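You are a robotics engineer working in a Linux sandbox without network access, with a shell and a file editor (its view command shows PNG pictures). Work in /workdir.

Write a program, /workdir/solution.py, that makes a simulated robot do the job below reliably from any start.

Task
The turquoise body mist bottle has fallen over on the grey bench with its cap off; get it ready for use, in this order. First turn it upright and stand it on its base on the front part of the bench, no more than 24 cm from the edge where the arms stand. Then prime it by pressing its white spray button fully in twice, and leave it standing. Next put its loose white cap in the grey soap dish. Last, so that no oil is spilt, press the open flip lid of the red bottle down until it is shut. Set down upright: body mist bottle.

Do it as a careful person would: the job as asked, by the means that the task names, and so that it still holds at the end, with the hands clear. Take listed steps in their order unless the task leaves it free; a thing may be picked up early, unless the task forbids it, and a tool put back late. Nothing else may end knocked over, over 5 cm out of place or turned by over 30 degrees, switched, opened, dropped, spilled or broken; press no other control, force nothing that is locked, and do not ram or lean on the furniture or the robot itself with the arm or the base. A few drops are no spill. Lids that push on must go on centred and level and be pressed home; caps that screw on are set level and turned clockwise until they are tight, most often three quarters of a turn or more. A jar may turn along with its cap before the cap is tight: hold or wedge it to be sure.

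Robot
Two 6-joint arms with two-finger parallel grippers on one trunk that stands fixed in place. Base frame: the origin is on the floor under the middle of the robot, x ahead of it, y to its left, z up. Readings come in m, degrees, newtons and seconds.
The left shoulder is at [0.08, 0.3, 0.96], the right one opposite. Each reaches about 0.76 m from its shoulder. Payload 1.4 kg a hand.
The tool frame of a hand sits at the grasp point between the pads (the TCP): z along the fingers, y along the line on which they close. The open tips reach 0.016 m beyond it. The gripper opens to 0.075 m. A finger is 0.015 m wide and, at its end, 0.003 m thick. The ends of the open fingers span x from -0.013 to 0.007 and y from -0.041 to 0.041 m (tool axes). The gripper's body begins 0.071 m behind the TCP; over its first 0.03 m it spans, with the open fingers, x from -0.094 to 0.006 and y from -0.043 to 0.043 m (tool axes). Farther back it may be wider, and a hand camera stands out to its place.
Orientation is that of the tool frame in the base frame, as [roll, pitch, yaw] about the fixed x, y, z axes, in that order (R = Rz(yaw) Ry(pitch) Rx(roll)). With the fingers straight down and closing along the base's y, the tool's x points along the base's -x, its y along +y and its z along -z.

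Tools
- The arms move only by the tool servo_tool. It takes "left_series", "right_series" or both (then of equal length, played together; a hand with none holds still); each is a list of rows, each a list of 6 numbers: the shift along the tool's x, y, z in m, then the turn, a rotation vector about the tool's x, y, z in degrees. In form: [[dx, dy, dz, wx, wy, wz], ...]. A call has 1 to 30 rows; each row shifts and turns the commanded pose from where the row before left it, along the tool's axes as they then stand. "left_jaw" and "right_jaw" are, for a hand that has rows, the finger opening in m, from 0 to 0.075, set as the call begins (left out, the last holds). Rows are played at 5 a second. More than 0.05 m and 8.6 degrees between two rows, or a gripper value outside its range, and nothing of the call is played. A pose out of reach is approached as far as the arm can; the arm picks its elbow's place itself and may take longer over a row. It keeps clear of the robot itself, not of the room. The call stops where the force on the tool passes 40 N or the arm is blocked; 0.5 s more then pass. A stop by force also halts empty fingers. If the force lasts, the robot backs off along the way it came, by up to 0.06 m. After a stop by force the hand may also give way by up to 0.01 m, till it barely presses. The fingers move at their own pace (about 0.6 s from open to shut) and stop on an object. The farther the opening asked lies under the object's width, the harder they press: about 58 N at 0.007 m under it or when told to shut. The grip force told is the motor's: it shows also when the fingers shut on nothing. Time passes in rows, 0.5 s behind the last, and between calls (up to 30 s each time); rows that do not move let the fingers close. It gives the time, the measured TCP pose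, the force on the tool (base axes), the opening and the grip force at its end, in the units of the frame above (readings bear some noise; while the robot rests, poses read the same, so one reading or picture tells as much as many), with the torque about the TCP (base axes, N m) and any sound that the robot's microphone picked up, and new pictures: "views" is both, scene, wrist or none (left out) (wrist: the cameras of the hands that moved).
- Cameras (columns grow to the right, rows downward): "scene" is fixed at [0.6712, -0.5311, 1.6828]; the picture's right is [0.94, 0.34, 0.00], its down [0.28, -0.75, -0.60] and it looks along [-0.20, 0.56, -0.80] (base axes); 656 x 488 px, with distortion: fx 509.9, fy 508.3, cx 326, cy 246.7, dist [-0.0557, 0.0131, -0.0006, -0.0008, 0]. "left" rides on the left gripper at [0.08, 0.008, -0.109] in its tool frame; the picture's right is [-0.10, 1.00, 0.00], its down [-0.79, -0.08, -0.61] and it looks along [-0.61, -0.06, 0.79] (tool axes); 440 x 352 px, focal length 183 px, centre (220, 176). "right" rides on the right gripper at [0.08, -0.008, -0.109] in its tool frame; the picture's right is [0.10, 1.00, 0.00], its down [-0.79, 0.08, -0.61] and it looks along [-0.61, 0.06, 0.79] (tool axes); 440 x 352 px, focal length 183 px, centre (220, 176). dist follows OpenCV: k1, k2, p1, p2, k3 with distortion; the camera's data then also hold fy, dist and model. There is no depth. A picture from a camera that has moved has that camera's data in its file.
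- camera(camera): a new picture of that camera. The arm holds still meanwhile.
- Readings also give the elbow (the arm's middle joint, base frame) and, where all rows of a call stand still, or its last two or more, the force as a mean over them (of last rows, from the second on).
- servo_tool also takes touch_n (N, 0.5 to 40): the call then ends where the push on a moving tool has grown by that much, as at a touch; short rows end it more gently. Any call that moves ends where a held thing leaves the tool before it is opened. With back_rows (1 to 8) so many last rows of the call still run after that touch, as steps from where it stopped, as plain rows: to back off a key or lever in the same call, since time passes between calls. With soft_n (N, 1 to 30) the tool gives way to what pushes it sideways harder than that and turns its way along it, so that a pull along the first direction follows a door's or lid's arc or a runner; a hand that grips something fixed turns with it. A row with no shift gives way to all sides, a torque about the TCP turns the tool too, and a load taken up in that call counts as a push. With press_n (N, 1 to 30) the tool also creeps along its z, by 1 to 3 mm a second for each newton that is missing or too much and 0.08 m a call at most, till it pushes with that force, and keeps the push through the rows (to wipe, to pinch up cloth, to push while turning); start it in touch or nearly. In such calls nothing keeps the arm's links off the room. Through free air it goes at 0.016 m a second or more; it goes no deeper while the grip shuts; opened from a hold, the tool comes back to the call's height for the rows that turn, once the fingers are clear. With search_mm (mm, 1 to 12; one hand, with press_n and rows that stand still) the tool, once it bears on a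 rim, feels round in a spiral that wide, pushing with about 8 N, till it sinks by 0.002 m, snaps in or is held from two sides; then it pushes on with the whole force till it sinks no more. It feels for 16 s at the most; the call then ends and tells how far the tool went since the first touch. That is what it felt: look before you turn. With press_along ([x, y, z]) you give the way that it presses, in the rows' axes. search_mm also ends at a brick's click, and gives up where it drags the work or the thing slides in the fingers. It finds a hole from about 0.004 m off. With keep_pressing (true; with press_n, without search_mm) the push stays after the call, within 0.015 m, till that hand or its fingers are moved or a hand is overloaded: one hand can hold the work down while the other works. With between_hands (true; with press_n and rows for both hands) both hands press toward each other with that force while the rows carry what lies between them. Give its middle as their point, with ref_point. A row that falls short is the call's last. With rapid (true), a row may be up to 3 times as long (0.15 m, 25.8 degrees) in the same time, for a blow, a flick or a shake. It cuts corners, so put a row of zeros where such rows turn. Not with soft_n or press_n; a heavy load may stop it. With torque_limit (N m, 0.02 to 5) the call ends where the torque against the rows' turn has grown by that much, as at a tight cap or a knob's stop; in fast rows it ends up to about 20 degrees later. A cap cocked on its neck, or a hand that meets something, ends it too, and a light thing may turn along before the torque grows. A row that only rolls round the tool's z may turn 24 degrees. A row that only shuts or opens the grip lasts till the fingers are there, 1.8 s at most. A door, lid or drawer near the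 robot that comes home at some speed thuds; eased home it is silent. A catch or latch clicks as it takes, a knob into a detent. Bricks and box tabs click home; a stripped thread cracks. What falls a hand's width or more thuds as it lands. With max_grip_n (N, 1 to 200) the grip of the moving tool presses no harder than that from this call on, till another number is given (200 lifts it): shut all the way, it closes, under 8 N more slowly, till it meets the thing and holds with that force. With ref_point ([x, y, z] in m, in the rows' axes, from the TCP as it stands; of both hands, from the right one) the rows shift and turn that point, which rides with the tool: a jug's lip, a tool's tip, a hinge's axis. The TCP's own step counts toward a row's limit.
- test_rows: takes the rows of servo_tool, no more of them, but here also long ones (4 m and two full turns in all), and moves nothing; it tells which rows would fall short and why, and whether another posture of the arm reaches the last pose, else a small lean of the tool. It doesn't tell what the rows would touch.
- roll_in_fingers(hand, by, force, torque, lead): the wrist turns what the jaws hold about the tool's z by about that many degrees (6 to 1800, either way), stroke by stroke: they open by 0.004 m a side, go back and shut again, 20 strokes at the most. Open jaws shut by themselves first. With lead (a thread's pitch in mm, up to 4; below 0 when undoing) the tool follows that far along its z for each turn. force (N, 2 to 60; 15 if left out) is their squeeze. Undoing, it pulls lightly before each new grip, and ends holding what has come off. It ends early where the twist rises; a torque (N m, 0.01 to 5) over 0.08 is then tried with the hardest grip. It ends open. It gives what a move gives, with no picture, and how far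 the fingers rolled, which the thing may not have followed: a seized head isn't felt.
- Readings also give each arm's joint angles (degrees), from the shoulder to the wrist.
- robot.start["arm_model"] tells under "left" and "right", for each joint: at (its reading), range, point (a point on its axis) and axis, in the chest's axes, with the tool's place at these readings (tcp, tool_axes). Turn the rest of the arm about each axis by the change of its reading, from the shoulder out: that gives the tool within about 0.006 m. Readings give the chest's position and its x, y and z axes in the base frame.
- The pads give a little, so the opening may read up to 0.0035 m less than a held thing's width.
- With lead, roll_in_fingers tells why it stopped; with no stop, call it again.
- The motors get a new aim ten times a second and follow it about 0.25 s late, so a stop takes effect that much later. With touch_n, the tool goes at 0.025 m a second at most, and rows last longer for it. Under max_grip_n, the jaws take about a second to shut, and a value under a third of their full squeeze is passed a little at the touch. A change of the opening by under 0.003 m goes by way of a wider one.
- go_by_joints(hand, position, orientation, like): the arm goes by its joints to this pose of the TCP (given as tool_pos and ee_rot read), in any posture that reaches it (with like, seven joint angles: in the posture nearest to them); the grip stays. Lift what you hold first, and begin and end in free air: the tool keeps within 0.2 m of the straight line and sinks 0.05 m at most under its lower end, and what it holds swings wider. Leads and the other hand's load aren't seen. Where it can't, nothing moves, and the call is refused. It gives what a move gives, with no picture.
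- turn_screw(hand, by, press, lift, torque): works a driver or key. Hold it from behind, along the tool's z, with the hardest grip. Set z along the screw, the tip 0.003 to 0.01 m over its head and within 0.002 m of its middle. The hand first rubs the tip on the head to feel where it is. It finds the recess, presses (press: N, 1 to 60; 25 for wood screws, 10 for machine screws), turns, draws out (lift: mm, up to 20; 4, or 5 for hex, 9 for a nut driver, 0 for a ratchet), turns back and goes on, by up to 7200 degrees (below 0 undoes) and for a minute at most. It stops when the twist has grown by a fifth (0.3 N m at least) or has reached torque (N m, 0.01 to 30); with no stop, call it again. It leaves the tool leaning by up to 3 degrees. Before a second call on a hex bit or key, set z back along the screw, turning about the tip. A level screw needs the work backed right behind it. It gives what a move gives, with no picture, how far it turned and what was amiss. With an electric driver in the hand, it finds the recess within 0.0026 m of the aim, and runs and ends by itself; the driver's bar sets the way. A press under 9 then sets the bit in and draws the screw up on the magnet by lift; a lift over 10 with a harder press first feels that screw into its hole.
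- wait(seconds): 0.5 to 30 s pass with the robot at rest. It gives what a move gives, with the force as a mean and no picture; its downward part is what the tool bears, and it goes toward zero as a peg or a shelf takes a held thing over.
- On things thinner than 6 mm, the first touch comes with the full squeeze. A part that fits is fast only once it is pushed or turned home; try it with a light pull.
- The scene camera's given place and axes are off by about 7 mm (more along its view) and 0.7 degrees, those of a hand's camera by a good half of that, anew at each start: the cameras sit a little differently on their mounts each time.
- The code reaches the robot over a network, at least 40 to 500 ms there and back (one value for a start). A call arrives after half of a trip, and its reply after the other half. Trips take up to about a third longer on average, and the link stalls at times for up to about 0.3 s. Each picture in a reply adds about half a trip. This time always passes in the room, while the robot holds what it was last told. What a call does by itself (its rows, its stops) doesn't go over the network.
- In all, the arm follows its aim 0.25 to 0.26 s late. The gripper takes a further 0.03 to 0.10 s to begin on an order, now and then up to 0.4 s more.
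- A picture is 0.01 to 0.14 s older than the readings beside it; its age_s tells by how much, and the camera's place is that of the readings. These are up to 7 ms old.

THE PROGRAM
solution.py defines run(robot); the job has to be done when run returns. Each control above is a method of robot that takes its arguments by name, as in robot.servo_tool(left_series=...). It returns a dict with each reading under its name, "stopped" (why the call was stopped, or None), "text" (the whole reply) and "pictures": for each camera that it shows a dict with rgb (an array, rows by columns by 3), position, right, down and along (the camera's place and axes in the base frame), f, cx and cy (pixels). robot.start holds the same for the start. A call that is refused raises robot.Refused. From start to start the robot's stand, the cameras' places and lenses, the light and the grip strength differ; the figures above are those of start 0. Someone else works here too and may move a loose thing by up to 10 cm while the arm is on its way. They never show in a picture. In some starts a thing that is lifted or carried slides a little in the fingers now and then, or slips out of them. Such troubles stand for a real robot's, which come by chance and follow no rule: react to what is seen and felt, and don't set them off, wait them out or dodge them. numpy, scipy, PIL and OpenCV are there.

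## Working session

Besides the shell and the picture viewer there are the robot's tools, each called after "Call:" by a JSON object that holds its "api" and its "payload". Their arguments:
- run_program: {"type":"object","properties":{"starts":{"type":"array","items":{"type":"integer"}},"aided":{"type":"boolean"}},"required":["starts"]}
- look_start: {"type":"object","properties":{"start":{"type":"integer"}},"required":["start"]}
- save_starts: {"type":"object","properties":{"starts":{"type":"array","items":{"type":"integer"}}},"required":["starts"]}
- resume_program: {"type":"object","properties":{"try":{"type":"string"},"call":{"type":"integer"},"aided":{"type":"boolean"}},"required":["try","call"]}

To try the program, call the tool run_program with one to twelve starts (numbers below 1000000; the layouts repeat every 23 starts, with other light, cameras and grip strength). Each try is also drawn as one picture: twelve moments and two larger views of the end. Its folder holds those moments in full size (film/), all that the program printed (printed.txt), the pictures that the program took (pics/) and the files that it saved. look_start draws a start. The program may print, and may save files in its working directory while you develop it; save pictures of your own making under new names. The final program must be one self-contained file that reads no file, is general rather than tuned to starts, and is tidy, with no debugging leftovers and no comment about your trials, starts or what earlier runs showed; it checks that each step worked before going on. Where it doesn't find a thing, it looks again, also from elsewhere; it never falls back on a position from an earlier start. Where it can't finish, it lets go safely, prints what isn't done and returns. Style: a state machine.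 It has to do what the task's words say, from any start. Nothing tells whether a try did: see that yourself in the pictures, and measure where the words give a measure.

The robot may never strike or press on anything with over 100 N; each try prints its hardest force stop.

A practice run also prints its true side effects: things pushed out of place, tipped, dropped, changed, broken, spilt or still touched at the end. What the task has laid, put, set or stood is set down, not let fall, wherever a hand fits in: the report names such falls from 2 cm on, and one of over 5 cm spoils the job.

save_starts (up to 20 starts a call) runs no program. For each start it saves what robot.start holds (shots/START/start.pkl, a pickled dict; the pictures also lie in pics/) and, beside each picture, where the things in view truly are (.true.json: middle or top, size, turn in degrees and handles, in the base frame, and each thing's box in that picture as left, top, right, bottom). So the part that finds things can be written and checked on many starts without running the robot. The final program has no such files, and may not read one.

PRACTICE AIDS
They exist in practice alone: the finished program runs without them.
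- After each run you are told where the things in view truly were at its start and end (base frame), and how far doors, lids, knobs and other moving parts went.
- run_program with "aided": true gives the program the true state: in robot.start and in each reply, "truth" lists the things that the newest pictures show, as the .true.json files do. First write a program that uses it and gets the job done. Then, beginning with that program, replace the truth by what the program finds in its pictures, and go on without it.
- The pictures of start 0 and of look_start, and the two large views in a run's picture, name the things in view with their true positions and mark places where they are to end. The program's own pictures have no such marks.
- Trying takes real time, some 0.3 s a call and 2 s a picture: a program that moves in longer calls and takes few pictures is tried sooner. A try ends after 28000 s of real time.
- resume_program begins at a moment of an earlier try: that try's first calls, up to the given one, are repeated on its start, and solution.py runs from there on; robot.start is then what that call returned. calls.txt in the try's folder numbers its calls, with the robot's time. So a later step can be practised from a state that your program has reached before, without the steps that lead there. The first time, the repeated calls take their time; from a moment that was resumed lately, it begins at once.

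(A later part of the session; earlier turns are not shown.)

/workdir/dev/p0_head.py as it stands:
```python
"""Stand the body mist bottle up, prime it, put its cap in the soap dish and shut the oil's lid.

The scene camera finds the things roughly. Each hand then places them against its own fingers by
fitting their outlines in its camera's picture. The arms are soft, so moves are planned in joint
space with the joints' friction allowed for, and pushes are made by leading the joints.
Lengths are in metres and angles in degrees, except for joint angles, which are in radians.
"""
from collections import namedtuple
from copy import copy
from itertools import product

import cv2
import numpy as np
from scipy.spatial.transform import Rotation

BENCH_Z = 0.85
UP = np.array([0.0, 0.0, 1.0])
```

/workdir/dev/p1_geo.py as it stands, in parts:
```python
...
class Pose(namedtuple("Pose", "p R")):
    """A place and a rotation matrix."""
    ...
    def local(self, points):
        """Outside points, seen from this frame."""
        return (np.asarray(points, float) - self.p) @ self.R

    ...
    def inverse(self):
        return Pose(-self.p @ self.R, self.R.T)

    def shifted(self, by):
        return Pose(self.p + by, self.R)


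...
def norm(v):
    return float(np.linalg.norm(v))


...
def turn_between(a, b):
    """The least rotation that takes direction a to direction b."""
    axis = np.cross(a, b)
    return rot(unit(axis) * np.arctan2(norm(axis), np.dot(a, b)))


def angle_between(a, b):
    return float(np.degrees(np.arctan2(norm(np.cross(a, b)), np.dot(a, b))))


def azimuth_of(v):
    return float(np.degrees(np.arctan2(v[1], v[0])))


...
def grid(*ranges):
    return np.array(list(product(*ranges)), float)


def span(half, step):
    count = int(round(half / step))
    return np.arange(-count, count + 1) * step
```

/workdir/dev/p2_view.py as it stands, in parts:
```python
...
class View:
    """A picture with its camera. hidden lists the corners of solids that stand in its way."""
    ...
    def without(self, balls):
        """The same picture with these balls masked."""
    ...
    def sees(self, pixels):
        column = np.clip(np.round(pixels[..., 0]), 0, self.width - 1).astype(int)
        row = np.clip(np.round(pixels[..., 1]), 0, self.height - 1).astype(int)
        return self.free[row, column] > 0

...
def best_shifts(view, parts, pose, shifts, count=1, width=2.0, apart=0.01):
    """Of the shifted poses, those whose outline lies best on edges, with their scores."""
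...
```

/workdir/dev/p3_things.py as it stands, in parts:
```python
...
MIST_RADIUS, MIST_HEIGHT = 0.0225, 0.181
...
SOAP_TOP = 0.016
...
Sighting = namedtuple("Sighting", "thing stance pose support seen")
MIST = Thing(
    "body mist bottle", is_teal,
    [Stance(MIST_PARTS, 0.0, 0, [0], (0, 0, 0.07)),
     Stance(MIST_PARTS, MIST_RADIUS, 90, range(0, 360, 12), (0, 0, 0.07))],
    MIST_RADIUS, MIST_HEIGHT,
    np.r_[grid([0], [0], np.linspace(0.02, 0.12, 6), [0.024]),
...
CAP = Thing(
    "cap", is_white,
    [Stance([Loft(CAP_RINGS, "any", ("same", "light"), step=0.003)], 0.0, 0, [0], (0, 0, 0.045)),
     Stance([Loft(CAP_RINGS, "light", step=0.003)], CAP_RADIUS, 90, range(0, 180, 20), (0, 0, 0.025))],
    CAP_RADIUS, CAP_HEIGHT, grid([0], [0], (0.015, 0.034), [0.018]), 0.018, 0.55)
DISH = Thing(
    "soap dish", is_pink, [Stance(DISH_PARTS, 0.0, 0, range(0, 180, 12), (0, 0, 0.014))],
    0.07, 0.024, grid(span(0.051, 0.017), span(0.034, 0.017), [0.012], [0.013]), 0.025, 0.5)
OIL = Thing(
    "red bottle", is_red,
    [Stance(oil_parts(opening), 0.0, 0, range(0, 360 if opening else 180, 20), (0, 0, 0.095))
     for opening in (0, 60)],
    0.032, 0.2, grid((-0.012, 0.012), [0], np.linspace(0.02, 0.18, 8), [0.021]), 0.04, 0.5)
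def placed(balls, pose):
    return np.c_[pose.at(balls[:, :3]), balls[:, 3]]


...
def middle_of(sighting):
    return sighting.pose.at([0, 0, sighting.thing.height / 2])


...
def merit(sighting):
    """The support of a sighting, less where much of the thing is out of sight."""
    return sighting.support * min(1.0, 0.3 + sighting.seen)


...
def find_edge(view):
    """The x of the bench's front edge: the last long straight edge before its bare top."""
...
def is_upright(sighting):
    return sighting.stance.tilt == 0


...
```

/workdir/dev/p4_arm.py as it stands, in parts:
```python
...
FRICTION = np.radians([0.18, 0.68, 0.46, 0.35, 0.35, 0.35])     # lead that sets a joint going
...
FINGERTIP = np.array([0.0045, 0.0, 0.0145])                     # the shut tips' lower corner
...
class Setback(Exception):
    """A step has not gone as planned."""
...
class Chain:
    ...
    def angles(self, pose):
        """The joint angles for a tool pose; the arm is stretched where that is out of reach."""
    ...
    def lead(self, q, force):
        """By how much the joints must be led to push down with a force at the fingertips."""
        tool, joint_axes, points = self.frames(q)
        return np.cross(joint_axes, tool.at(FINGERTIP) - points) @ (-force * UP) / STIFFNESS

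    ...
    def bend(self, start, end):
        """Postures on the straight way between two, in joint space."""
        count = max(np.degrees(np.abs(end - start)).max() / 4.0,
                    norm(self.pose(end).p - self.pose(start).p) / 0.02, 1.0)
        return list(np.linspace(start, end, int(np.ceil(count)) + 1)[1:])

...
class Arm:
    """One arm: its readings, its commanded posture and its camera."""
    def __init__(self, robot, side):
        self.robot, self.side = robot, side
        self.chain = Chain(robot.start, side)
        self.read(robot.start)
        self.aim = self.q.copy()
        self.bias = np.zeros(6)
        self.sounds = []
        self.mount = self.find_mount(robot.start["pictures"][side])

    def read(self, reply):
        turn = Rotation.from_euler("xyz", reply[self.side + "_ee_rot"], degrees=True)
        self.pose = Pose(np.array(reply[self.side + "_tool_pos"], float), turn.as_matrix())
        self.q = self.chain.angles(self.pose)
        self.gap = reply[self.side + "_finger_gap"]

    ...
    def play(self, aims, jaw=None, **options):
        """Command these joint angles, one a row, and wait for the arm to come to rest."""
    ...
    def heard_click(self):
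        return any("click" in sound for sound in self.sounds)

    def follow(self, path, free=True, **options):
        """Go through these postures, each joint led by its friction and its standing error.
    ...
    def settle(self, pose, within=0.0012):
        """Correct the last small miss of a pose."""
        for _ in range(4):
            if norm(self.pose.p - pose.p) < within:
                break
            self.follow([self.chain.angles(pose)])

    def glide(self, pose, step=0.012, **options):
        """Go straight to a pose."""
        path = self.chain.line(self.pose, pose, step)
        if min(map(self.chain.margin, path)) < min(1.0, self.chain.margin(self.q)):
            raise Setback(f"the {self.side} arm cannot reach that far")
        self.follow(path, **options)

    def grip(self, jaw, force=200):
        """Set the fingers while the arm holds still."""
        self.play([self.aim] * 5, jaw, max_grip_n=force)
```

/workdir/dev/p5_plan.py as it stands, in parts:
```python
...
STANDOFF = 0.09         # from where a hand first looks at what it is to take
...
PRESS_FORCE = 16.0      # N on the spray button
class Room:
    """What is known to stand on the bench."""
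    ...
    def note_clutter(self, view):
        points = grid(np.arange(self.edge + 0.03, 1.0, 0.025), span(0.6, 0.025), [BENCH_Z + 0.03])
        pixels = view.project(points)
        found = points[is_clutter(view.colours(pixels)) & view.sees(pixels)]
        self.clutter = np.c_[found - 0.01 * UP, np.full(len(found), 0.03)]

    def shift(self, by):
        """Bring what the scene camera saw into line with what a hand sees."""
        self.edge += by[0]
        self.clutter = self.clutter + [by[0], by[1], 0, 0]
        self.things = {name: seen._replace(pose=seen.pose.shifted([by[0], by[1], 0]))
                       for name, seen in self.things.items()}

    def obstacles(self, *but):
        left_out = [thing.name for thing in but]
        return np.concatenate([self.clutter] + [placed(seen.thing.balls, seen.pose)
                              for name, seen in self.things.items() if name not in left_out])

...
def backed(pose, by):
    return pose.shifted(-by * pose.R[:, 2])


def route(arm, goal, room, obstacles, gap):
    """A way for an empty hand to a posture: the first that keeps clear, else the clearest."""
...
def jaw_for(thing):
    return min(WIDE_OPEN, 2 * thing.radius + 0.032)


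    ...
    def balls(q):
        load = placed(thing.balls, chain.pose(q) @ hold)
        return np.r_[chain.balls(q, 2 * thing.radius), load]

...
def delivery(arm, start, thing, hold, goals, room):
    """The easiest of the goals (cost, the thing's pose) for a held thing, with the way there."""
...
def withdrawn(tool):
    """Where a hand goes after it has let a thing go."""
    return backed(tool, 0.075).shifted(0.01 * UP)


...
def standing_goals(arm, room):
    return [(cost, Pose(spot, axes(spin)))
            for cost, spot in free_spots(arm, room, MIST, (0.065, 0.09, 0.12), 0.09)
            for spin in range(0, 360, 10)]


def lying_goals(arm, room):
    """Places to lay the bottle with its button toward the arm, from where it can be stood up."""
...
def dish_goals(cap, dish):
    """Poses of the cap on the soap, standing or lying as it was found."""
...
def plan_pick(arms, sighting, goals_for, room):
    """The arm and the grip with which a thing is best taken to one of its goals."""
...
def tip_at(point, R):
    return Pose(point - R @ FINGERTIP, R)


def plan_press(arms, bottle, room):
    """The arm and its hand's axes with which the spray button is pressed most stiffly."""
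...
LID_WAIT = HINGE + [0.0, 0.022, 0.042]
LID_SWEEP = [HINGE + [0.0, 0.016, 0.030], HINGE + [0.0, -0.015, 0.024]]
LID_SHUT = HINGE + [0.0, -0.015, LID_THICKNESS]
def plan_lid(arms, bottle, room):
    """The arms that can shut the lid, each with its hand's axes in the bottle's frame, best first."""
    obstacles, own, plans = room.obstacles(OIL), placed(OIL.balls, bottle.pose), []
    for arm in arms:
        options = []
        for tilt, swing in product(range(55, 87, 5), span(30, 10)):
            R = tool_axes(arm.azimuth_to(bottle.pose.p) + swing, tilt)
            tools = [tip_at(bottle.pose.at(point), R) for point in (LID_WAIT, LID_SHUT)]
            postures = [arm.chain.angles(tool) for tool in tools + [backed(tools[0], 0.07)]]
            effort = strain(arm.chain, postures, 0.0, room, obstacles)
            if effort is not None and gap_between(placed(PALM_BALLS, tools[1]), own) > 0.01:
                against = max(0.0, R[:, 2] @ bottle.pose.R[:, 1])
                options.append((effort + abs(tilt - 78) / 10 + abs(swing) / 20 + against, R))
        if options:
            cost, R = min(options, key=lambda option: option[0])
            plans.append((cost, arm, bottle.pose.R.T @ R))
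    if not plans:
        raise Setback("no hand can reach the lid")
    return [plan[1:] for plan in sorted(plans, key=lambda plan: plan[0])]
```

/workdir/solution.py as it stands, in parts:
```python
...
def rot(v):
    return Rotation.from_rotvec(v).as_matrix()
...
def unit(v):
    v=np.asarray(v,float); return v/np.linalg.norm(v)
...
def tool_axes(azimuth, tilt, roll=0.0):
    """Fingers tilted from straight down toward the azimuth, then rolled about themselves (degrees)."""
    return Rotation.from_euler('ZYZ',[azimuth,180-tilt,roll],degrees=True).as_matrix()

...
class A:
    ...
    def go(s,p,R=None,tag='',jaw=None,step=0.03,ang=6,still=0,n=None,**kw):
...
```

```bash
cd /workdir/dev; python3 - <<'E'
s=open('p5_plan.py').read()
old=s[s.index("    def shift(self, by):"):s.index("    def obstacles(")]
s=s.replace(old,"")
s=s.replace("plans.append((cost, arm, bottle.pose.R.T @ R))","plans.append((cost, arm, R))").replace("each with its hand's axes in the bottle's frame, best first","each with its hand's axes, the best first")
s=s.replace("(0.065, 0.09, 0.12), 0.09","(0.075, 0.10, 0.13), 0.09")
open('p5_plan.py','w').write(s)
E
cat >> p3_things.py <<'E'


def track_held(view, sighting, tool):
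    """A new sighting of a thing that may have slid or swung between the pads."""
    parts, guesses = sighting.stance.parts, []
    shifts = grid(span(0.03, 0.002), [0], span(0.03, 0.002)) @ tool.R.T
    for turn in np.radians(span(24, 6)):
        swing = rot(turn * tool.R[:, 1])
        swung = Pose(tool.p + swing @ (sighting.pose.p - tool.p), swing @ sighting.pose.R)
        guesses += best_shifts(view, parts, swung, shifts)
    guesses.sort(key=lambda guess: -guess[0])
    fits = [fit(view, parts, pose, (0.006, 0.001, 0.006, 1.0, 5.0, 1.0), pose.local(tool.p), tool.R)
            for pose in [sighting.pose] + [pose for _, pose in guesses[:3]]]
    best = max(fits[1:], key=lambda found: found.support)
    return Sighting(*sighting[:2], *(best if best.support > fits[0].support + 0.08 else fits[0]))
E
cat > p6_job.py <<'E'


# ---------------------------------------------------------------- the job

PARK = (0.34, 0.33, 0.93, 0, 5)         # x, y, z, azimuth and tilt of the left hand
LOOKOUTS = [(0.40, 0.22, 1.06, -15, 10), (0.36, 0.05, 1.08, -15, 10), (0.36, 0.44, 1.08, 0, 15)]
TRIES = 5
FRONT_DEPTH = 0.24

Load = namedtuple("Load", "arm sighting hold")


class Job:
    """The state machine. Each state is a method that returns the next state."""

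    def __init__(self, robot):
        self.robot = robot
        self.arms = [Arm(robot, side) for side in ("left", "right")]
        self.room = Room()
        self.fresh = set()
        self.load = None
        self.busy = set()
        self.tries = Counter()
        self.standing = False
        self.presses = 0
        self.cap_in_dish = False
        self.lid_shut = False

    # ------------------------------------------------------------ looking

    def scene_view(self):
        return View(self.robot.camera(camera="scene")["pictures"]["scene"])

    def find(self, view, thing, loose):
        """Search a picture for a thing and note it if it is found."""
        if thing is CAP:
            white = [arm.chain.balls(arm.q, arm.gap)[-11:] for arm in self.arms]
            white += [placed(seen.thing.balls, seen.pose) + [0, 0, 0, 0.005 * (seen.thing is MIST)]
                      for seen in self.room.things.values() if seen.thing in (MIST, OIL)]
            view = view.without(np.concatenate(white))
        for sighting in search(view, thing, loose):
            if merit(sighting) >= thing.sure and middle_of(sighting)[0] > self.room.edge - 0.015:
                self.room.things[thing.name] = sighting
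                self.fresh.add(thing.name)
                return sighting
        return None

    def survey(self):
        """Note all that the scene camera sees."""
        view = self.scene_view()
        self.fresh.clear()
        self.room.edge = self.room.edge or find_edge(view)
        for arm in self.arms:
            self.room.edge = self.room.edge or find_edge(arm.view())
        if self.room.edge is None:
            raise Setback("the bench's edge is not seen")
        self.room.note_clutter(view)
        for thing in (MIST, OIL, DISH, CAP):
            self.find(view, thing, False)

    def need(self, thing):
        """A fresh sighting of a thing, from other places if the survey had none."""
        for station, arm in product(LOOKOUTS, self.arms):
            if thing.name in self.fresh:
                break
            self.travel(arm, self.station(arm, station))
            if not self.find(arm.view(), thing, True):
                self.find(self.scene_view(), thing, False)
            self.park(arm)
        if thing.name not in self.fresh:
            raise Setback(f"the {thing.name} is not seen")
        return self.room.things[thing.name]

    def look_closely(self, arm, thing, reach):
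        """Place a thing, and those beside it, against the hand's own fingers."""
        view, before = arm.view(), self.room.things[thing.name]
        sighting = track(view, before, reach)
        if merit(sighting) < thing.sure:
            sighting = self.find(view, thing, True)
        if sighting is None:
            raise Setback(f"the {thing.name} is no longer where it was seen")
        self.room.things[thing.name] = sighting
        if (norm(middle_of(sighting) - middle_of(before)) > reach + 0.02
                or angle_between(sighting.pose.R[:, 2], before.pose.R[:, 2]) > 20):
            raise Setback(f"the {thing.name} has been moved")
        return sighting

    # ------------------------------------------------------------ moving

    @staticmethod
    def station(arm, place):
        x, y, z, azimuth, tilt = place
        side = 1 if arm.side == "left" else -1
        return Pose(np.array([x, side * y, z]), tool_axes(side * azimuth, tilt))

    def travel(self, arm, pose, jaw=None):
        """Take an empty hand to a pose by a clear way."""
        self.busy.add(arm)
        others = [other.chain.balls(other.q, other.gap) for other in self.arms if other is not arm]
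        obstacles = np.concatenate([self.room.obstacles()] + others)
        path = route(arm, arm.chain.angles(pose), self.room, obstacles, max(arm.gap, jaw or 0.0))
        arm.follow(path, jaw=jaw, max_grip_n=200)
        arm.settle(pose, 0.006)

    def park(self, arm):
        self.travel(arm, self.station(arm, PARK))
        self.busy.discard(arm)

    def take(self, arm, sighting, grip):
        """Close in on a thing, looking on the way, and grip and lift it."""
        thing = sighting.thing
        self.travel(arm, backed(sighting.pose @ grip, STANDOFF), jaw_for(thing))
        for reach, back in ((0.04, 0.04), (0.015, 0.0)):
            sighting = self.look_closely(arm, thing, reach)
            tool = backed(sighting.pose @ grip, back)
            way_in = backed(tool, (tool.p - arm.pose.p) @ tool.R[:, 2])
            if norm(way_in.p - arm.pose.p) > 0.004:
                arm.glide(way_in)
            arm.glide(tool)
            arm.settle(tool)
        hold = arm.pose.inverse() @ sighting.pose
        axis = hold.R[:, 2]
        centred = Pose(-hold.p * 0, turn_between(axis, unit(axis * [1, 0, 1]))) @ hold
        self.load = Load(arm, sighting, centred.shifted([0, -centred.p[1], 0]))
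        arm.grip(0.0, 200 if thing is MIST else 15)
        self.check_grip()
        lifted = arm.pose.shifted(0.025 * UP)
        arm.glide(lifted)
        arm.settle(lifted, 0.006)
        self.check_grip()

    def holds(self):
        return self.load and abs(self.load.arm.gap - 2 * self.load.sighting.thing.radius + 0.001) < 0.005

    def check_grip(self):
        if not self.holds():
            raise Setback(f"the {self.load.sighting.thing.name} is not between the fingers")

    def check_hold(self):
        """See how the load now sits in the fingers."""
        arm, sighting, hold = self.load
        seen = track_held(arm.view(), sighting._replace(pose=arm.pose @ hold), arm.pose)
        if seen.support > 0.45 and seen.seen > 0.25:
            self.load = Load(arm, sighting, arm.pose.inverse() @ seen.pose)

    def carry(self, goals):
        """Bring the load over the easiest of its goals, and return that goal."""
        arm, sighting, hold = self.load
        plan = delivery(arm, arm.q, sighting.thing, hold, goals, self.room)
        if plan is None:
            raise Setback(f"there is no way to set the {sighting.thing.name} down as it is held")
        arm.follow(plan[1])
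        self.check_grip()
        return plan[0]

    def set_down(self, goal):
        """Lower the load onto its goal until it bears on something, and let it go."""
        self.check_hold()
        arm, sighting, hold = self.load
        over = (goal @ hold.inverse()).shifted(0.025 * UP)
        arm.glide(over)
        arm.settle(over, 0.002)
        if not arm.lower(0.07):
            raise Setback(f"the {sighting.thing.name} finds nothing to stand on")
        self.check_grip()
        return self.let_go()

    def let_go(self):
        arm, sighting, hold = self.load
        pose = arm.pose @ hold
        stance = sighting.thing.stances[0 if pose.R[2, 2] > 0.7 else 1]
        self.room.things[sighting.thing.name] = sighting._replace(pose=pose, stance=stance)
        self.load = None
        arm.grip(jaw_for(sighting.thing))
        arm.glide(withdrawn(arm.pose))
        return arm

    # ------------------------------------------------------------ states

    def review(self):
        """Look over the bench and choose the first step that is not done."""
        for arm in self.arms:
            if arm in self.busy:
                self.park(arm)
        self.survey()
        bottle = self.need(MIST)
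        depth = bottle.pose.p[0] - self.room.edge
        self.standing = is_upright(bottle) and depth < FRONT_DEPTH - 2 * MIST_RADIUS
        if not self.standing:
            step = self.pick_mist
        elif self.presses < 2:
            step = self.prime
        elif not self.cap_in_dish:
            step = self.pick_cap
        elif not self.lid_shut:
            step = self.shut_lid
        else:
            return None
        self.tries[step.__name__] += 1
        return step if self.tries[step.__name__] <= TRIES else self.give_up

    def pick_mist(self):
        bottle = self.need(MIST)
        for goals, state in ((standing_goals, self.stand_mist), (lying_goals, self.turn_mist)):
            plan = plan_pick(self.arms, bottle, lambda arm: goals(arm, self.room), self.room)
            if plan:
                self.take(plan[0], bottle, plan[1])
                return state
        raise Setback("no hand can take the body mist bottle")

    def turn_mist(self):
        self.set_down(self.carry(lying_goals(self.load.arm, self.room)))
        return self.review

    def stand_mist(self):
        self.set_down(self.carry(standing_goals(self.load.arm, self.room)))
        return self.review

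    def prime(self):
        bottle = self.need(MIST)
        arm, R = plan_press(self.arms, bottle, self.room)

        def over_button(height):
            return tip_at(bottle.pose.at([0, 0, MIST_HEIGHT + height]), R)

        self.travel(arm, backed(over_button(0.015), 0.05), 0.0)
        bottle = self.look_closely(arm, MIST, 0.04)
        while self.presses < 2:
            arm.glide(over_button(0.012))
            arm.settle(over_button(0.012))
            bottle = self.look_closely(arm, MIST, 0.012)
            arm.settle(over_button(0.010), 0.001)
            arm.glide(over_button(0.0), 0.003)
            self.press_button(arm)
            self.presses += 1
        arm.glide(backed(over_button(0.02), 0.05))
        return self.review

    @staticmethod
    def press_button(arm):
        """Press the button under the fingertips until it has clicked and goes no deeper."""
        top, rest = arm.pose, arm.q
        forces, heights, clicked = [0.0, 6.0, 11.0, 14.0, PRESS_FORCE, 18.0], [], False
        try:
            for before, force in zip(forces, forces[1:]):
                arm.push(rest, before, force)
                clicked |= arm.heard_click()
                heights.append(arm.pose.at(FINGERTIP)[2])
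                if top.at(FINGERTIP)[2] - heights[-1] > 0.025:
                    raise Setback("the fingers missed the spray button")
                if clicked and force >= PRESS_FORCE and heights[-2] - heights[-1] < 0.0012:
                    break
        finally:
            arm.ease(rest, force)
        arm.glide(top.shifted(0.012 * UP), 0.004)
        if not clicked:
            raise Setback("the spray button did not click")

    def pick_cap(self):
        dish, cap = self.need(DISH), self.need(CAP)
        plan = plan_pick(self.arms, cap, lambda arm: dish_goals(cap, dish), self.room)
        if plan is None:
            raise Setback("no hand can take the cap to the dish")
        self.take(plan[0], cap, plan[1])
        return self.place_cap

    def place_cap(self):
        arm, cap, _ = self.load
        self.find(self.scene_view(), DISH, False)
        before = self.room.things[DISH.name]
        goal = self.carry(dish_goals(cap, before))
        dish = self.look_closely(arm, DISH, 0.035)
        self.set_down(goal.shifted(dish.pose.at([0, 0, SOAP_TOP]) - before.pose.at([0, 0, SOAP_TOP])))
        cap = self.look_closely(arm, CAP, 0.02)
        x, y, _ = dish.pose.local(middle_of(cap))
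        self.cap_in_dish = abs(x) < 0.05 and abs(y) < 0.035
        return self.review

    def shut_lid(self):
        bottle = self.need(OIL)
        plans = plan_lid(self.arms, bottle, self.room)
        arm, R = plans[(self.tries["shut_lid"] - 1) % len(plans)]

        def over_lid(point):
            return tip_at(bottle.pose.at(point), R)

        self.travel(arm, backed(over_lid(LID_WAIT), 0.07), 0.0)
        for reach, back in ((0.04, 0.025), (0.015, 0.0)):
            bottle = self.look_closely(arm, OIL, reach)
            arm.glide(backed(over_lid(LID_WAIT), back))
            arm.settle(backed(over_lid(LID_WAIT), back))
        bottle = self.look_closely(arm, OIL, 0.012)
        arm.glide(over_lid(LID_SWEEP[0]), 0.004)
        arm.settle(over_lid(LID_SWEEP[0]))
        arm.glide(over_lid(LID_SWEEP[1]), 0.004)
        clicked = arm.heard_click()
        arm.glide(over_lid(LID_SHUT), 0.003, free=False)
        clicked |= arm.heard_click()
        rest = arm.q
        arm.push(rest, 0.0, 3.0)
        clicked |= arm.heard_click()
        arm.ease(rest, 3.0)
        arm.glide(arm.pose.shifted(0.03 * UP), 0.005)
        arm.glide(backed(arm.pose, 0.05))
        arm.view()
        self.lid_shut = clicked
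        return self.review

    def recover(self):
        """Set down what is still held, and draw the hands back."""
        if self.holds():
            self.load.arm.lower(0.3)
            self.let_go()
        self.load = None
        for arm in self.busy:
            arm.glide(backed(arm.pose, 0.04).shifted(0.03 * UP))
        return self.review

    def give_up(self):
        return None

    def undone(self):
        steps = [("standing the body mist bottle", self.standing), ("priming it", self.presses >= 2),
                 ("putting the cap in the dish", self.cap_in_dish), ("shutting the lid", self.lid_shut)]
        return [name for name, done in steps if not done]


def run(robot):
    job = Job(robot)
    state, setbacks = job.review, 0
    while state:
        try:
            state = state()
        except (Setback, robot.Refused) as trouble:
            print(f"{state.__name__}: {trouble}")
            setbacks += 1
            state = job.recover if setbacks < 12 else None
    print("Not done: " + ", ".join(job.undone()) if job.undone() else "The job is done.")
E
python3 - <<'E'
s=open('/workdir/dev/p0_head.py').read()
s=s.replace("from collections import namedtuple","from collections import Counter, namedtuple")
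open('/workdir/dev/p0_head.py','w').write(s)
s=open('/workdir/dev/p4_arm.py').read()
s+='''
    def lower(self, most):
        """Go down in short steps until the hand stays behind; tell whether it did."""
        start = self.pose
        for depth in np.arange(0.005, most, 0.005):
            self.follow([self.chain.angles(start.shifted(-depth * UP))], free=False)
            if self.pose.p[2] - (start.p[2] - depth) > 0.007:
                self.follow([self.chain.angles(self.pose.shifted(-0.002 * UP))], free=False)
                return True
        return False

    def leads(self, rest, before, force):
        """Aims that take the fingertips' downward push from one force to another."""
        sinking = self.chain.angles(self.chain.pose(rest).shifted(-0.003 * UP)) - rest
        drag = FRICTION * np.clip(sinking / 1e-3, -1, 1)
        steps = np.linspace(before, force, int(np.ceil(abs(force - before) / 1.5)) + 1)[1:]
        return [rest + self.bias + drag + self.chain.lead(rest, step) for step in steps]

    def push(self, rest, before, force):
        self.play(self.leads(rest, before, force))

    def ease(self, rest, force):
        self.play(self.chain.bend(self.aim, rest + self.bias))
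'''
open('/workdir/dev/p4_arm.py','w').write(s)
s=open('/workdir/dev/p6_job.py').read()
s=s.replace("if seen.thing in (MIST, OIL)]","if seen.thing is MIST or seen.thing is OIL]")
open('/workdir/dev/p6_job.py','w').write(s)
E
cat > tail.py <<'E'


# ---- dev only
import pickle as _pk, time as _tm
np.set_printoptions(precision=4, suppress=True, linewidth=200)
_LOG = []; _T = {}; _VIEWS = []
_N = {MIST.name: 'body mist bottle', CAP.name: 'spray cap', DISH.name: 'soap dish', OIL.name: 'hair oil bottle'}
def _truth(r):
    for t in r.get('truth') or []: _T[t['name']] = t
def _brief():
    o = ''
    for k, n in (('M', 'body mist bottle'), ('C', 'spray cap'), ('R', 'hair oil bottle'), ('D', 'soap dish')):
        if n in _T: o += ' %s%s t%s' % (k, [round(1000 * x) for x in _T[n]['centre']], _T[n].get('tilt'))
    for k, n in (('b', 'body mist spray button'), ('l', 'hair oil flip lid')):
        if n in _T: o += ' %s=%s' % (k, _T[n].get('now'))
    return o.replace(', ', ',')
class _Proxy:
    def __init__(s, r): s.r = r; s.start = r.start; s.Refused = r.Refused; s.n = 0; _truth(r.start)
    def __getattr__(s, name):
        def call(**k):
            import sys
            f = sys._getframe(1); chain = []
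            while f and f.f_code.co_name != '_run': chain.append(f.f_code.co_name); f = f.f_back
            r = getattr(s.r, name)(**k); s.n += 1; _truth(r)
            where = '/'.join([c for c in chain[::-1] if c not in ('play', 'follow', 'w', 'run')])
            _LOG.append((s.n, where, name, k, {a: b for a, b in r.items() if a != 'pictures'}, dict(_T)))
            if name == 'servo_tool':
                side = 'left' if 'left_series' in k else 'right'
                print('%3d t%.0f %s %s n%d %s g%.1f %s %s|%s' % (s.n, r['t'], where, side[0], len(k[side + '_series']), np.round(np.array(r[side + '_tool_pos']) * 1000, 1), 1000 * r[side + '_finger_gap'], r.get('heard') or '', r['stopped'] or '', _brief()))
            else: _P[0] = (s.n, r['pictures'])
            return r
        return call
_P = [None]
def _say(tag, s):
    t = _T.get(_N[s.thing.name]); e = ''
    if t:
        c = s.pose.at([0, 0, {MIST.name: .081, CAP.name: .0245, DISH.name: .012, OIL.name: .0815}[s.thing.name]]); e = np.round((c - t['centre']) * 1000, 1)
    print('    %s %s st%d sup%.2f seen%.2f p%s tilt%.1f az%.0f err%s' % (tag, s.thing.name, [x is s.stance for x in s.thing.stances].index(True), s.support, s.seen, np.round(s.pose.p * 1000), angle_between(s.pose.R[:, 2], UP), azimuth_of(s.pose.R[:, 2 if s.stance.tilt else 0]), e))
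def _rec(tag, view, s, before=None):
    _VIEWS.append(dict(tag=tag, n=_P[0][0], pic=list(_P[0][1].values())[0], frame=tuple(view.frame), free=view.free, thing=s.thing.name, stance=[x is s.stance for x in s.thing.stances].index(True), pose=tuple(s.pose), sup=s.support, before=before and tuple(before.pose), truth=dict(_T)))
_track, _held, _search, _follow = track, track_held, search, Arm.follow
def track(view, s, reach):
    o = _track(view, s, reach); _say('track', o); _rec('track', view, o, s); return o
def track_held(view, s, tool):
    o = _held(view, s, tool); _say('held', o); _rec('held', view, o, s)
    print('      slid', np.round((tool.local(o.pose.p) - tool.local(s.pose.p)) * 1000, 1), 'swung %.1f' % angle_between(o.pose.R[:, 2], s.pose.R[:, 2])); return o
def search(view, thing, loose=False):
    o = _search(view, thing, loose)
    if o: _say('search', o[0]); _rec('search', view, o[0])
    return o
def w(self, path, free=True, **k):
    _follow(self, path, free, **k)
    print('      miss', np.round((self.pose.p - self.chain.pose(path[-1]).p) * 1000, 1), 'dq', np.round(np.degrees(self.q - path[-1]), 2), 'bias', np.round(np.degrees(self.bias), 2))
Arm.follow = w
_run0 = run
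def _run(robot):
    try: _run0(_Proxy(robot))
    finally: _pk.dump((_LOG, _VIEWS, robot.start), open('log.pkl', 'wb')); print('cpu', _tm.process_time())
run = _run
E
cat > mk.sh <<'E'
#!/bin/bash
cd /workdir/dev
if [ "$1" = final ]; then cat p[0-9]_*.py > ../solution.py; else cat p[0-9]_*.py tail.py > ../solution.py; fi
python3 -c "import ast;ast.parse(open('/workdir/solution.py').read())"
E
chmod +x mk.sh; ./mk.sh; wc -l ../solution.py
```

```text
1482 ../solution.py
```

Call:
{"api": "run_program", "payload": {"starts": [0], "aided": true}}

```text
start 0: the program ran to its end; ended at 25 s after 10 calls; force stops 0; side effects: none; picture: runs/009_start0/film.png
truly, at the start (base frame, m): body mist bottle middle [0.549, 0.18, 0.872], turned -90.0 degrees; bench front top [0.598, -0.05, 0.85], turned -180.0 degrees; body mist spray button middle [0.456, 0.18, 0.872], slid to -0.0 (shut 0.0, open 0.005); spray cap middle [0.57, -0.16, 0.874], turned -180.0 degrees; soap dish middle [0.67, -0.25, 0.862], turned -180.0 degrees; hair oil flip lid middle [0.67, -0.047, 1.031], turned to 60.0 degrees (shut 0.0, open 150.0); soap sliver middle [0.67, -0.25, 0.863], turned -174.0 degrees; hair oil bottle middle [0.67, -0.06, 0.932], turned 0.0 degrees; top bench drawer middle [0.727, 0.452, 0.729], slid to -0.0 (shut 0.0, open 0.475); rolled towel middle [0.619, -0.385, 0.513], turned -87.0 degrees
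truly, at the end (base frame, m): body mist bottle middle [0.647, 0.201, 0.872], turned -32.0 degrees; bench front top [0.598, -0.05, 0.85], turned -180.0 degrees; body mist spray button middle [0.597, 0.122, 0.872], slid to -0.0 (shut 0.0, open 0.005); spray cap middle [0.57, -0.16, 0.874], turned -180.0 degrees; soap dish middle [0.67, -0.25, 0.862], turned -180.0 degrees; hair oil flip lid middle [0.67, -0.047, 1.031], turned to 60.0 degrees (shut 0.0, open 150.0); soap sliver middle [0.67, -0.25, 0.863], turned -174.0 degrees; hair oil bottle middle [0.67, -0.06, 0.932], turned 0.0 degrees; rolled towel middle [0.619, -0.385, 0.513], turned -87.0 degrees
truly, parts that move: body mist spray button slides from 0 (shut) to 5 (open) mm: -0 at the start, -0 to -0 on the way, -0 at the end; hair oil flip lid turns from 0 (shut) to 150 (open) degrees: 60 at the start, 60 to 60 on the way, 60 at the end; top bench drawer slides from 0 (shut) to 475 (open) mm: -0 at the start, -0 to -0 on the way, -0 at the end
 0.03]
  5 t14 review/park/travel l n13 [339.5 329.2 931.8] g74.9  | M[647,201,872] t90 C[570,-160,874] t0 R[670,-60,932] t0 D[670,-250,862] t0 b=-0.0 l=60.0
      miss [-0.5 -0.8  1.8] dq [-0.02 -0.17 -0.22  0.42 -0.3  -0.02] bias [-0.01  0.16  0.13 -0.27  0.08  0.05]
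    search body mist bottle st1 sup0.80 seen1.00 p[694. 265. 872.] tilt90.1 az-122 err[ 3.3 -4.6 -0.7]
    search red bottle st1 sup0.77 seen1.00 p[673. -65. 851.] tilt0.2 az-0 err[ 2.6 -4.8  0.2]
    search soap dish st0 sup0.66 seen1.00 p[ 672. -255.  850.] tilt0.1 az1 err[ 2.2 -4.8  0.2]
    search cap st0 sup0.79 seen1.00 p[ 573. -165.  850.] tilt0.4 az-0 err[ 2.9 -4.7  0.2]
pick_mist: no hand can take the body mist bottle
    search body mist bottle st1 sup0.81 seen1.00 p[694. 265. 871.] tilt90.1 az-122 err[ 3.3 -4.4 -0.8]
    search red bottle st1 sup0.77 seen1.00 p[673. -65. 851.] tilt0.3 az-1 err[ 2.6 -5.1  0.4]
    search soap dish st0 sup0.68 seen1.00 p[ 672. -255.  850.] tilt0.1 az-179 err[ 2.4 -4.7 -0.1]
    search cap st0 sup0.79 seen1.00 p[ 573. -165.  850.] tilt0.4 az-0 err[ 2.9 -4.7  0.2]
pick_mist: no hand can take the body mist bottle
    search body mist bottle st1 sup0.81 seen1.00 p[694. 265. 871.] tilt90.1 az-122 err[ 3.3 -4.5 -0.7]
    search red bottle st1 sup0.77 seen1.00 p[673. -65. 851.] tilt0.3 az-1 err[ 2.6 -4.8  0. ]
    search soap dish st0 sup0.67 seen1.00 p[ 672. -255.  850.] tilt0.1 az-179 err[ 2.4 -4.5 -0.3]
    search cap st0 sup0.79 seen1.00 p[ 573. -165.  850.] tilt0.3 az-0 err[ 2.9 -4.7  0.2]
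pick_mist: no hand can take the body mist bottle
    search body mist bottle st1 sup0.80 seen1.00 p[694. 265. 872.] tilt90.1 az-122 err[ 3.3 -4.6 -0.6]
    search red bottle st1 sup0.77 seen1.00 p[673. -65. 851.] tilt0.3 az-1 err[ 2.6 -4.9  0.3]
    search soap dish st0 sup0.68 seen1.00 p[ 672. -255.  850.] tilt0.1 az-179 err[ 2.4 -4.8  0. ]
    search cap st0 sup0.79 seen1.00 p[ 573. -165.  850.] tilt0.4 az-0 err[ 2.9 -4.7  0.2]
pick_mist: no hand can take the body mist bottle
    search body mist bottle st1 sup0.80 seen1.00 p[694. 265. 871.] tilt90.2 az-122 err[ 3.2 -4.5 -0.8]
    search red bottle st1 sup0.77 seen1.00 p[673. -65. 851.] tilt0.2 az-1 err[ 2.6 -4.9  0.2]
    search soap dish st0 sup0.67 seen1.00 p[ 672. -255.  850.] tilt0.0 az4 err[ 2.5 -5.2  0.1]
    search cap st0 sup0.78 seen1.00 p[ 573. -165.  850.] tilt0.3 az-0 err[ 2.9 -4.7  0.2]
Not done: standing the body mist bottle, priming it, putting the cap in the dish, shutting the lid
cpu 14.91405764
```

```bash
cd /workdir; head -30 runs/009_start0/printed.txt | cut -c1-230; ls runs/009_start0 runs/009_start0/film
```

```text
    search body mist bottle st1 sup0.89 seen1.00 p[634. 176. 872.] tilt89.9 az-180 err[ 3.5 -4.8 -0.1]
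    search red bottle st1 sup0.77 seen1.00 p[673. -65. 851.] tilt0.3 az-1 err[ 2.6 -4.9  0.1]
    search soap dish st0 sup0.67 seen1.00 p[ 672. -255.  850.] tilt0.1 az4 err[ 2.4 -5.1  0.1]
    search cap st0 sup0.78 seen1.00 p[ 573. -165.  850.] tilt0.4 az-0 err[ 2.9 -4.7  0.1]
  2 t8 pick_mist/take/travel l n23 [506.7 174.4 945.7] g74.9  | M[647,201,872] t90 C[570,-160,874] t0 R[670,-60,932] t0 D[670,-250,862] t0 b=-0.0 l=60.0
      miss [-0.2 -0.6 -0.9] dq [ 0.14  0.24 -0.22  0.27  0.26  0.37] bias [-0.14 -0.24  0.22 -0.27 -0.26 -0.37]
    track body mist bottle st1 sup0.13 seen1.00 p[669. 187. 897.] tilt90.0 az176 err[-58.7  -8.6  24.7]
    search body mist bottle st1 sup0.64 seen0.82 p[692. 270. 881.] tilt93.4 az-120 err[ 3.9 -0.7  4.3]
pick_mist: the body mist bottle has been moved
  4 t11 recover/glide l n7 [ 484.4  175.  1009. ] g74.9  | M[647,201,872] t90 C[570,-160,874] t0 R[670,-60,932] t0 D[670,-250,862] t0 b=-0.0 l=60.0
      miss [0.5 0.9 0.4] dq [-0.11 -0.22  0.31 -0.42 -0.05 -0.4 ] bias [-0.03 -0.01 -0.09  0.15 -0.22  0.03]
  5 t14 review/park/travel l n13 [339.5 329.2 931.8] g74.9  | M[647,201,872] t90 C[570,-160,874] t0 R[670,-60,932] t0 D[670,-250,862] t0 b=-0.0 l=60.0
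      miss [-0.5 -0.8  1.8] dq [-0.02 -0.17 -0.22  0.42 -0.3  -0.02] bias [-0.01  0.16  0.13 -0.27  0.08  0.05]
    search body mist bottle st1 sup0.80 seen1.00 p[694. 265. 872.] tilt90.1 az-122 err[ 3.3 -4.6 -0.7]
    search red bottle st1 sup0.77 seen1.00 p[673. -65. 851.] tilt0.2 az-0 err[ 2.6 -4.8  0.2]
    search soap dish st0 sup0.66 seen1.00 p[ 672. -255.  850.] tilt0.1 az1 err[ 2.2 -4.8  0.2]
    search cap st0 sup0.79 seen1.00 p[ 573. -165.  850.] tilt0.4 az-0 err[ 2.9 -4.7  0.2]
pick_mist: no hand can take the body mist bottle
    search body mist bottle st1 sup0.81 seen1.00 p[694. 265. 871.] tilt90.1 az-122 err[ 3.3 -4.4 -0.8]
    search red bottle st1 sup0.77 seen1.00 p[673. -65. 851.] tilt0.3 az-1 err[ 2.6 -5.1  0.4]
    search soap dish st0 sup0.68 seen1.00 p[ 672. -255.  850.] tilt0.1 az-179 err[ 2.4 -4.7 -0.1]
    search cap st0 sup0.79 seen1.00 p[ 573. -165.  850.] tilt0.4 az-0 err[ 2.9 -4.7  0.2]
pick_mist: no hand can take the body mist bottle
    search body mist bottle st1 sup0.81 seen1.00 p[694. 265. 871.] tilt90.1 az-122 err[ 3.3 -4.5 -0.7]
    search red bottle st1 sup0.77 seen1.00 p[673. -65. 851.] tilt0.3 az-1 err[ 2.6 -4.8  0. ]
    search soap dish st0 sup0.67 seen1.00 p[ 672. -255.  850.] tilt0.1 az-179 err[ 2.4 -4.5 -0.3]
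    search cap st0 sup0.79 seen1.00 p[ 573. -165.  850.] tilt0.3 az-0 err[ 2.9 -4.7  0.2]
pick_mist: no hand can take the body mist bottle
    search body mist bottle st1 sup0.80 seen1.00 p[694. 265. 872.] tilt90.1 az-122 err[ 3.3 -4.6 -0.6]
    search red bottle st1 sup0.77 seen1.00 p[673. -65. 851.] tilt0.3 az-1 err[ 2.6 -4.9  0.3]
runs/009_start0:
calls.txt
film
film.png
log.pkl
pics
printed.txt
solution.py

runs/009_start0/film:
00_0s.png
01_0s.png
02_8s.png
03_8s.png
04_14s.png
05_15s.png
06_17s.png
07_20s.png
08_22s.png
09_22s.png
10_24s.png
11_25s.png
```

View /workdir/runs/009_start0/film.png

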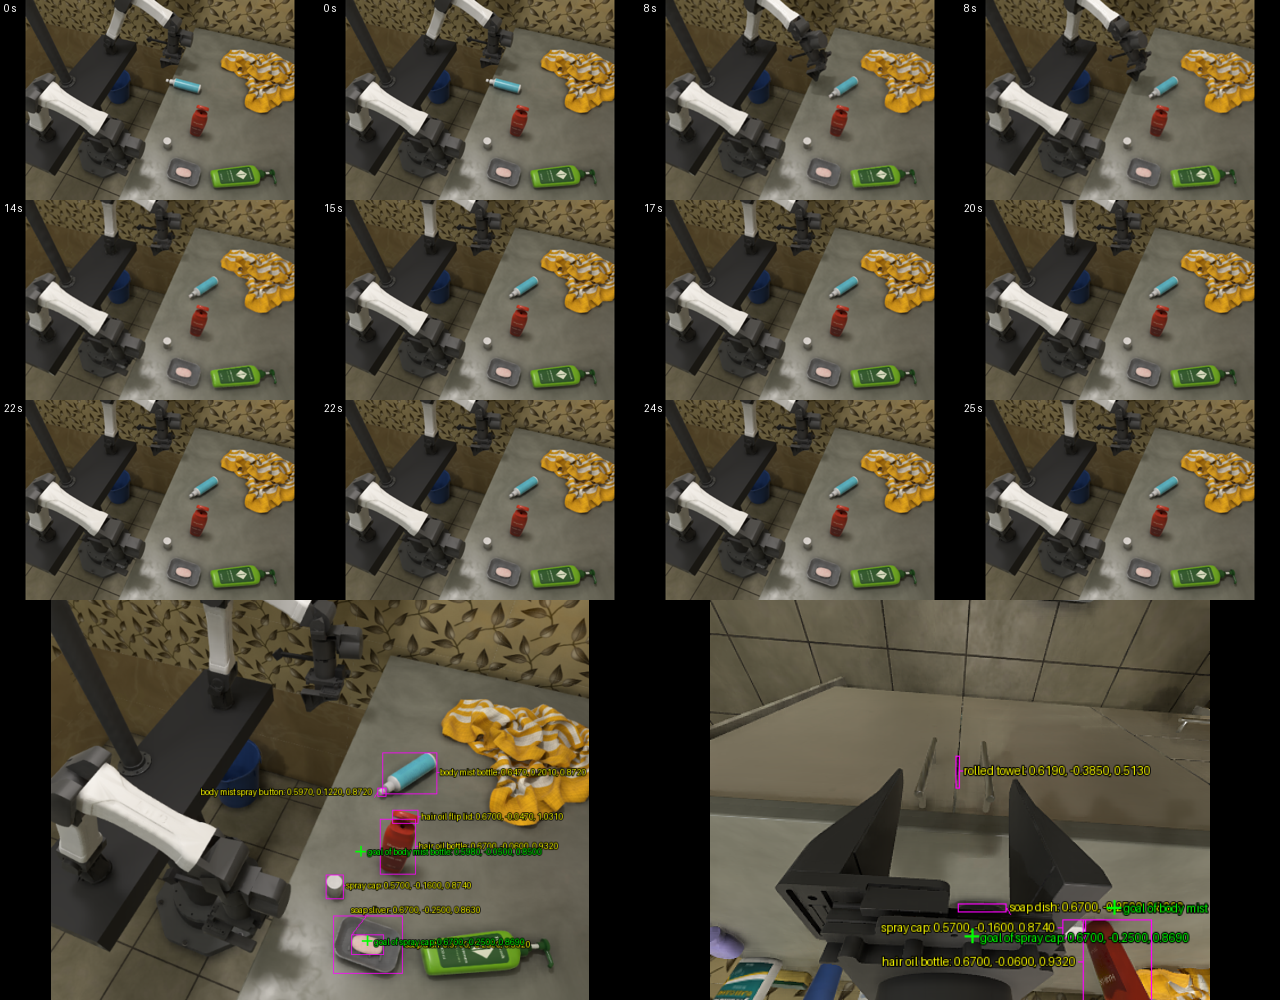

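```bash
cd /workdir/dev; python3 - <<'E'
s=open('tail.py').read()
s=s.replace("print(","_p(")
s=s.replace("_LOG = [];","""_F = open('dbg.txt', 'w'); _print = print
def _p(*a): _print(*a, file=_F, flush=True)
def print(*a): _print(*a); _p('!!', *a)
_LOG = [];""")
open('tail.py','w').write(s)
E
./mk.sh
```

```text
(no output)
```

Call:
{"api": "run_program", "payload": {"starts": [0,1,2], "aided": true}}

```text
start 0: the program ran to its end; ended at 151 s after 99 calls; force stops 0; side effects: none; picture: runs/010_start0/film.png
truly, at the start (base frame, m): body mist bottle middle [0.549, 0.18, 0.872], turned -90.0 degrees; bench front top [0.598, -0.05, 0.85], turned -180.0 degrees; body mist spray button middle [0.456, 0.18, 0.872], slid to -0.0 (shut 0.0, open 0.005); spray cap middle [0.57, -0.16, 0.874], turned -180.0 degrees; soap dish middle [0.67, -0.25, 0.862], turned -180.0 degrees; hair oil flip lid middle [0.67, -0.047, 1.031], turned to 60.0 degrees (shut 0.0, open 150.0); soap sliver middle [0.67, -0.25, 0.863], turned -174.0 degrees; hair oil bottle middle [0.67, -0.06, 0.932], turned 0.0 degrees; top bench drawer middle [0.727, 0.452, 0.729], slid to -0.0 (shut 0.0, open 0.475); rolled towel middle [0.619, -0.385, 0.513], turned -87.0 degrees
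truly, at the end (base frame, m): body mist bottle middle [0.552, 0.271, 0.931], turned 11.0 degrees; bench front top [0.598, -0.05, 0.85], turned -180.0 degrees; body mist spray button middle [0.552, 0.271, 1.024], slid to -0.0 (shut 0.0, open 0.005); spray cap middle [0.698, -0.277, 0.884], turned 143.0 degrees; soap dish middle [0.67, -0.25, 0.862], turned -180.0 degrees; hair oil flip lid middle [0.67, -0.047, 1.031], turned to 60.0 degrees (shut 0.0, open 150.0); soap sliver middle [0.676, -0.25, 0.863], turned -173.0 degrees; hair oil bottle middle [0.67, -0.06, 0.932], turned 0.0 degrees
truly, parts that move: body mist spray button slides from 0 (shut) to 5 (open) mm: -0 at the start, -0 to 5 on the way, -0 at the end; hair oil flip lid turns from 0 (shut) to 150 (open) degrees: 60 at the start, 60 to 60 on the way, 60 at the end; top bench drawer slides from 0 (shut) to 475 (open) mm: -0 at the start, -0 to -0 on the way, -0 at the end; second bench drawer slides from 0 (shut) to 475 (open) mm: 0 at the start, 0 to 0 on the way, 0 at the end; conditioner pump slides from 0 (shut) to 14 (open) mm: -0 at the start, -0 to -0 on the way, -0 at the end
place_cap: the cap is no longer where it was seen
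pick_cap: no hand can take the cap to the dish
pick_cap: no hand can take the cap to the dish
pick_cap: no hand can take the cap to the dish
pick_cap: no hand can take the cap to the dish
Not done: putting the cap in the dish, shutting the lid

start 1: the program ran to its end; ended at 101 s after 65 calls; force stops 0; side effects: none; picture: runs/010_start1/film.png
truly, at the start (base frame, m): body mist bottle middle [0.599, 0.23, 0.872], turned -90.0 degrees; bench front top [0.648, 0.0, 0.85], turned -180.0 degrees; body mist spray button middle [0.506, 0.23, 0.872], slid to -0.0 (shut 0.0, open 0.005); spray cap middle [0.62, -0.11, 0.874], turned -180.0 degrees; soap dish middle [0.72, -0.2, 0.862], turned -180.0 degrees; hair oil flip lid middle [0.72, 0.003, 1.031], turned to 60.0 degrees (shut 0.0, open 150.0); soap sliver middle [0.72, -0.2, 0.863], turned -174.0 degrees; hair oil bottle middle [0.72, -0.01, 0.932], turned 0.0 degrees
truly, at the end (base frame, m): body mist bottle middle [0.581, 0.271, 0.931], turned 140.0 degrees; bench front top [0.648, 0.0, 0.85], turned -180.0 degrees; body mist spray button middle [0.581, 0.271, 1.024], slid to -0.0 (shut 0.0, open 0.005); spray cap middle [0.62, -0.11, 0.874], turned -180.0 degrees; soap dish middle [0.72, -0.2, 0.862], turned -180.0 degrees; hair oil flip lid middle [0.72, 0.003, 1.031], turned to 60.0 degrees (shut 0.0, open 150.0); soap sliver middle [0.72, -0.2, 0.863], turned -174.0 degrees; hair oil bottle middle [0.72, -0.01, 0.932], turned 0.0 degrees
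truly, parts that move: body mist spray button slides from 0 (shut) to 5 (open) mm: -0 at the start, -0 to 5 on the way, -0 at the end; hair oil flip lid turns from 0 (shut) to 150 (open) degrees: 60 at the start, 60 to 60 on the way, 60 at the end; top bench drawer slides from 0 (shut) to 475 (open) mm: -0 at the start, -0 to -0 on the way, -0 at the end; second bench drawer slides from 0 (shut) to 475 (open) mm: 0 at the start, 0 to 0 on the way, 0 at the end
prime: the left arm cannot reach that far
recover: the left arm cannot reach that far
recover: the left arm cannot reach that far
recover: the left arm cannot reach that far
recover: the left arm cannot reach that far
recover: the left arm cannot reach that far
recover: the left arm cannot reach that far
recover: the left arm cannot reach that far
recover: the left arm cannot reach that far
recover: the left arm cannot reach that far
recover: the left arm cannot reach that far
recover: the left arm cannot reach that far
Not done: putting the cap in the dish, shutting the lid

start 2: the program ran to its end; ended at 199 s after 127 calls; force stops 0; side effects: none; picture: runs/010_start2/film.png
truly, at the start (base frame, m): body mist bottle middle [0.549, 0.23, 0.872], turned -90.0 degrees; bench front top [0.598, 0.0, 0.85], turned -180.0 degrees; body mist spray button middle [0.456, 0.23, 0.872], slid to -0.0 (shut 0.0, open 0.005); spray cap middle [0.57, -0.11, 0.874], turned -180.0 degrees; soap dish middle [0.67, -0.2, 0.862], turned -180.0 degrees; hair oil flip lid middle [0.67, 0.003, 1.031], turned to 60.0 degrees (shut 0.0, open 150.0); soap sliver middle [0.67, -0.2, 0.863], turned -174.0 degrees; hair oil bottle middle [0.67, -0.01, 0.932], turned 0.0 degrees; top bench drawer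 middle [0.727, 0.502, 0.729], slid to -0.0 (shut 0.0, open 0.475)
truly, at the end (base frame, m): body mist bottle middle [0.558, 0.328, 0.931], turned 21.0 degrees; bench front top [0.598, 0.0, 0.85], turned -180.0 degrees; body mist spray button middle [0.558, 0.328, 1.024], slid to -0.0 (shut 0.0, open 0.005); spray cap middle [0.685, -0.223, 0.885], turned 179.0 degrees; soap dish middle [0.67, -0.2, 0.862], turned -180.0 degrees; hair oil flip lid middle [0.67, 0.003, 1.031], turned to 60.0 degrees (shut 0.0, open 150.0); hair oil bottle middle [0.67, -0.01, 0.932], turned 0.0 degrees; soap sliver middle [0.683, -0.197, 0.863], turned -174.0 degrees
truly, parts that move: body mist spray button slides from 0 (shut) to 5 (open) mm: -0 at the start, -0 to 5 on the way, -0 at the end; hair oil flip lid turns from 0 (shut) to 150 (open) degrees: 60 at the start, 60 to 60 on the way, 60 at the end; top bench drawer slides from 0 (shut) to 475 (open) mm: -0 at the start, -0 to -0 on the way, -0 at the end; second bench drawer slides from 0 (shut) to 475 (open) mm: 0 at the start, 0 to 0 on the way, 0 at the end; conditioner pump slides from 0 (shut) to 14 (open) mm: -0 at the start, -0 to -0 on the way, -0 at the end
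place_cap: the soap dish is no longer where it was seen
pick_cap: row 1 steps farther than a row can; nothing moved
recover: the left arm cannot reach that far
recover: the left arm cannot reach that far
recover: the left arm cannot reach that far
recover: the left arm cannot reach that far
recover: the left arm cannot reach that far
recover: the left arm cannot reach that far
recover: the left arm cannot reach that far
recover: the left arm cannot reach that far
recover: the left arm cannot reach that far
recover: the left arm cannot reach that far
Not done: putting the cap in the dish, shutting the lid
```

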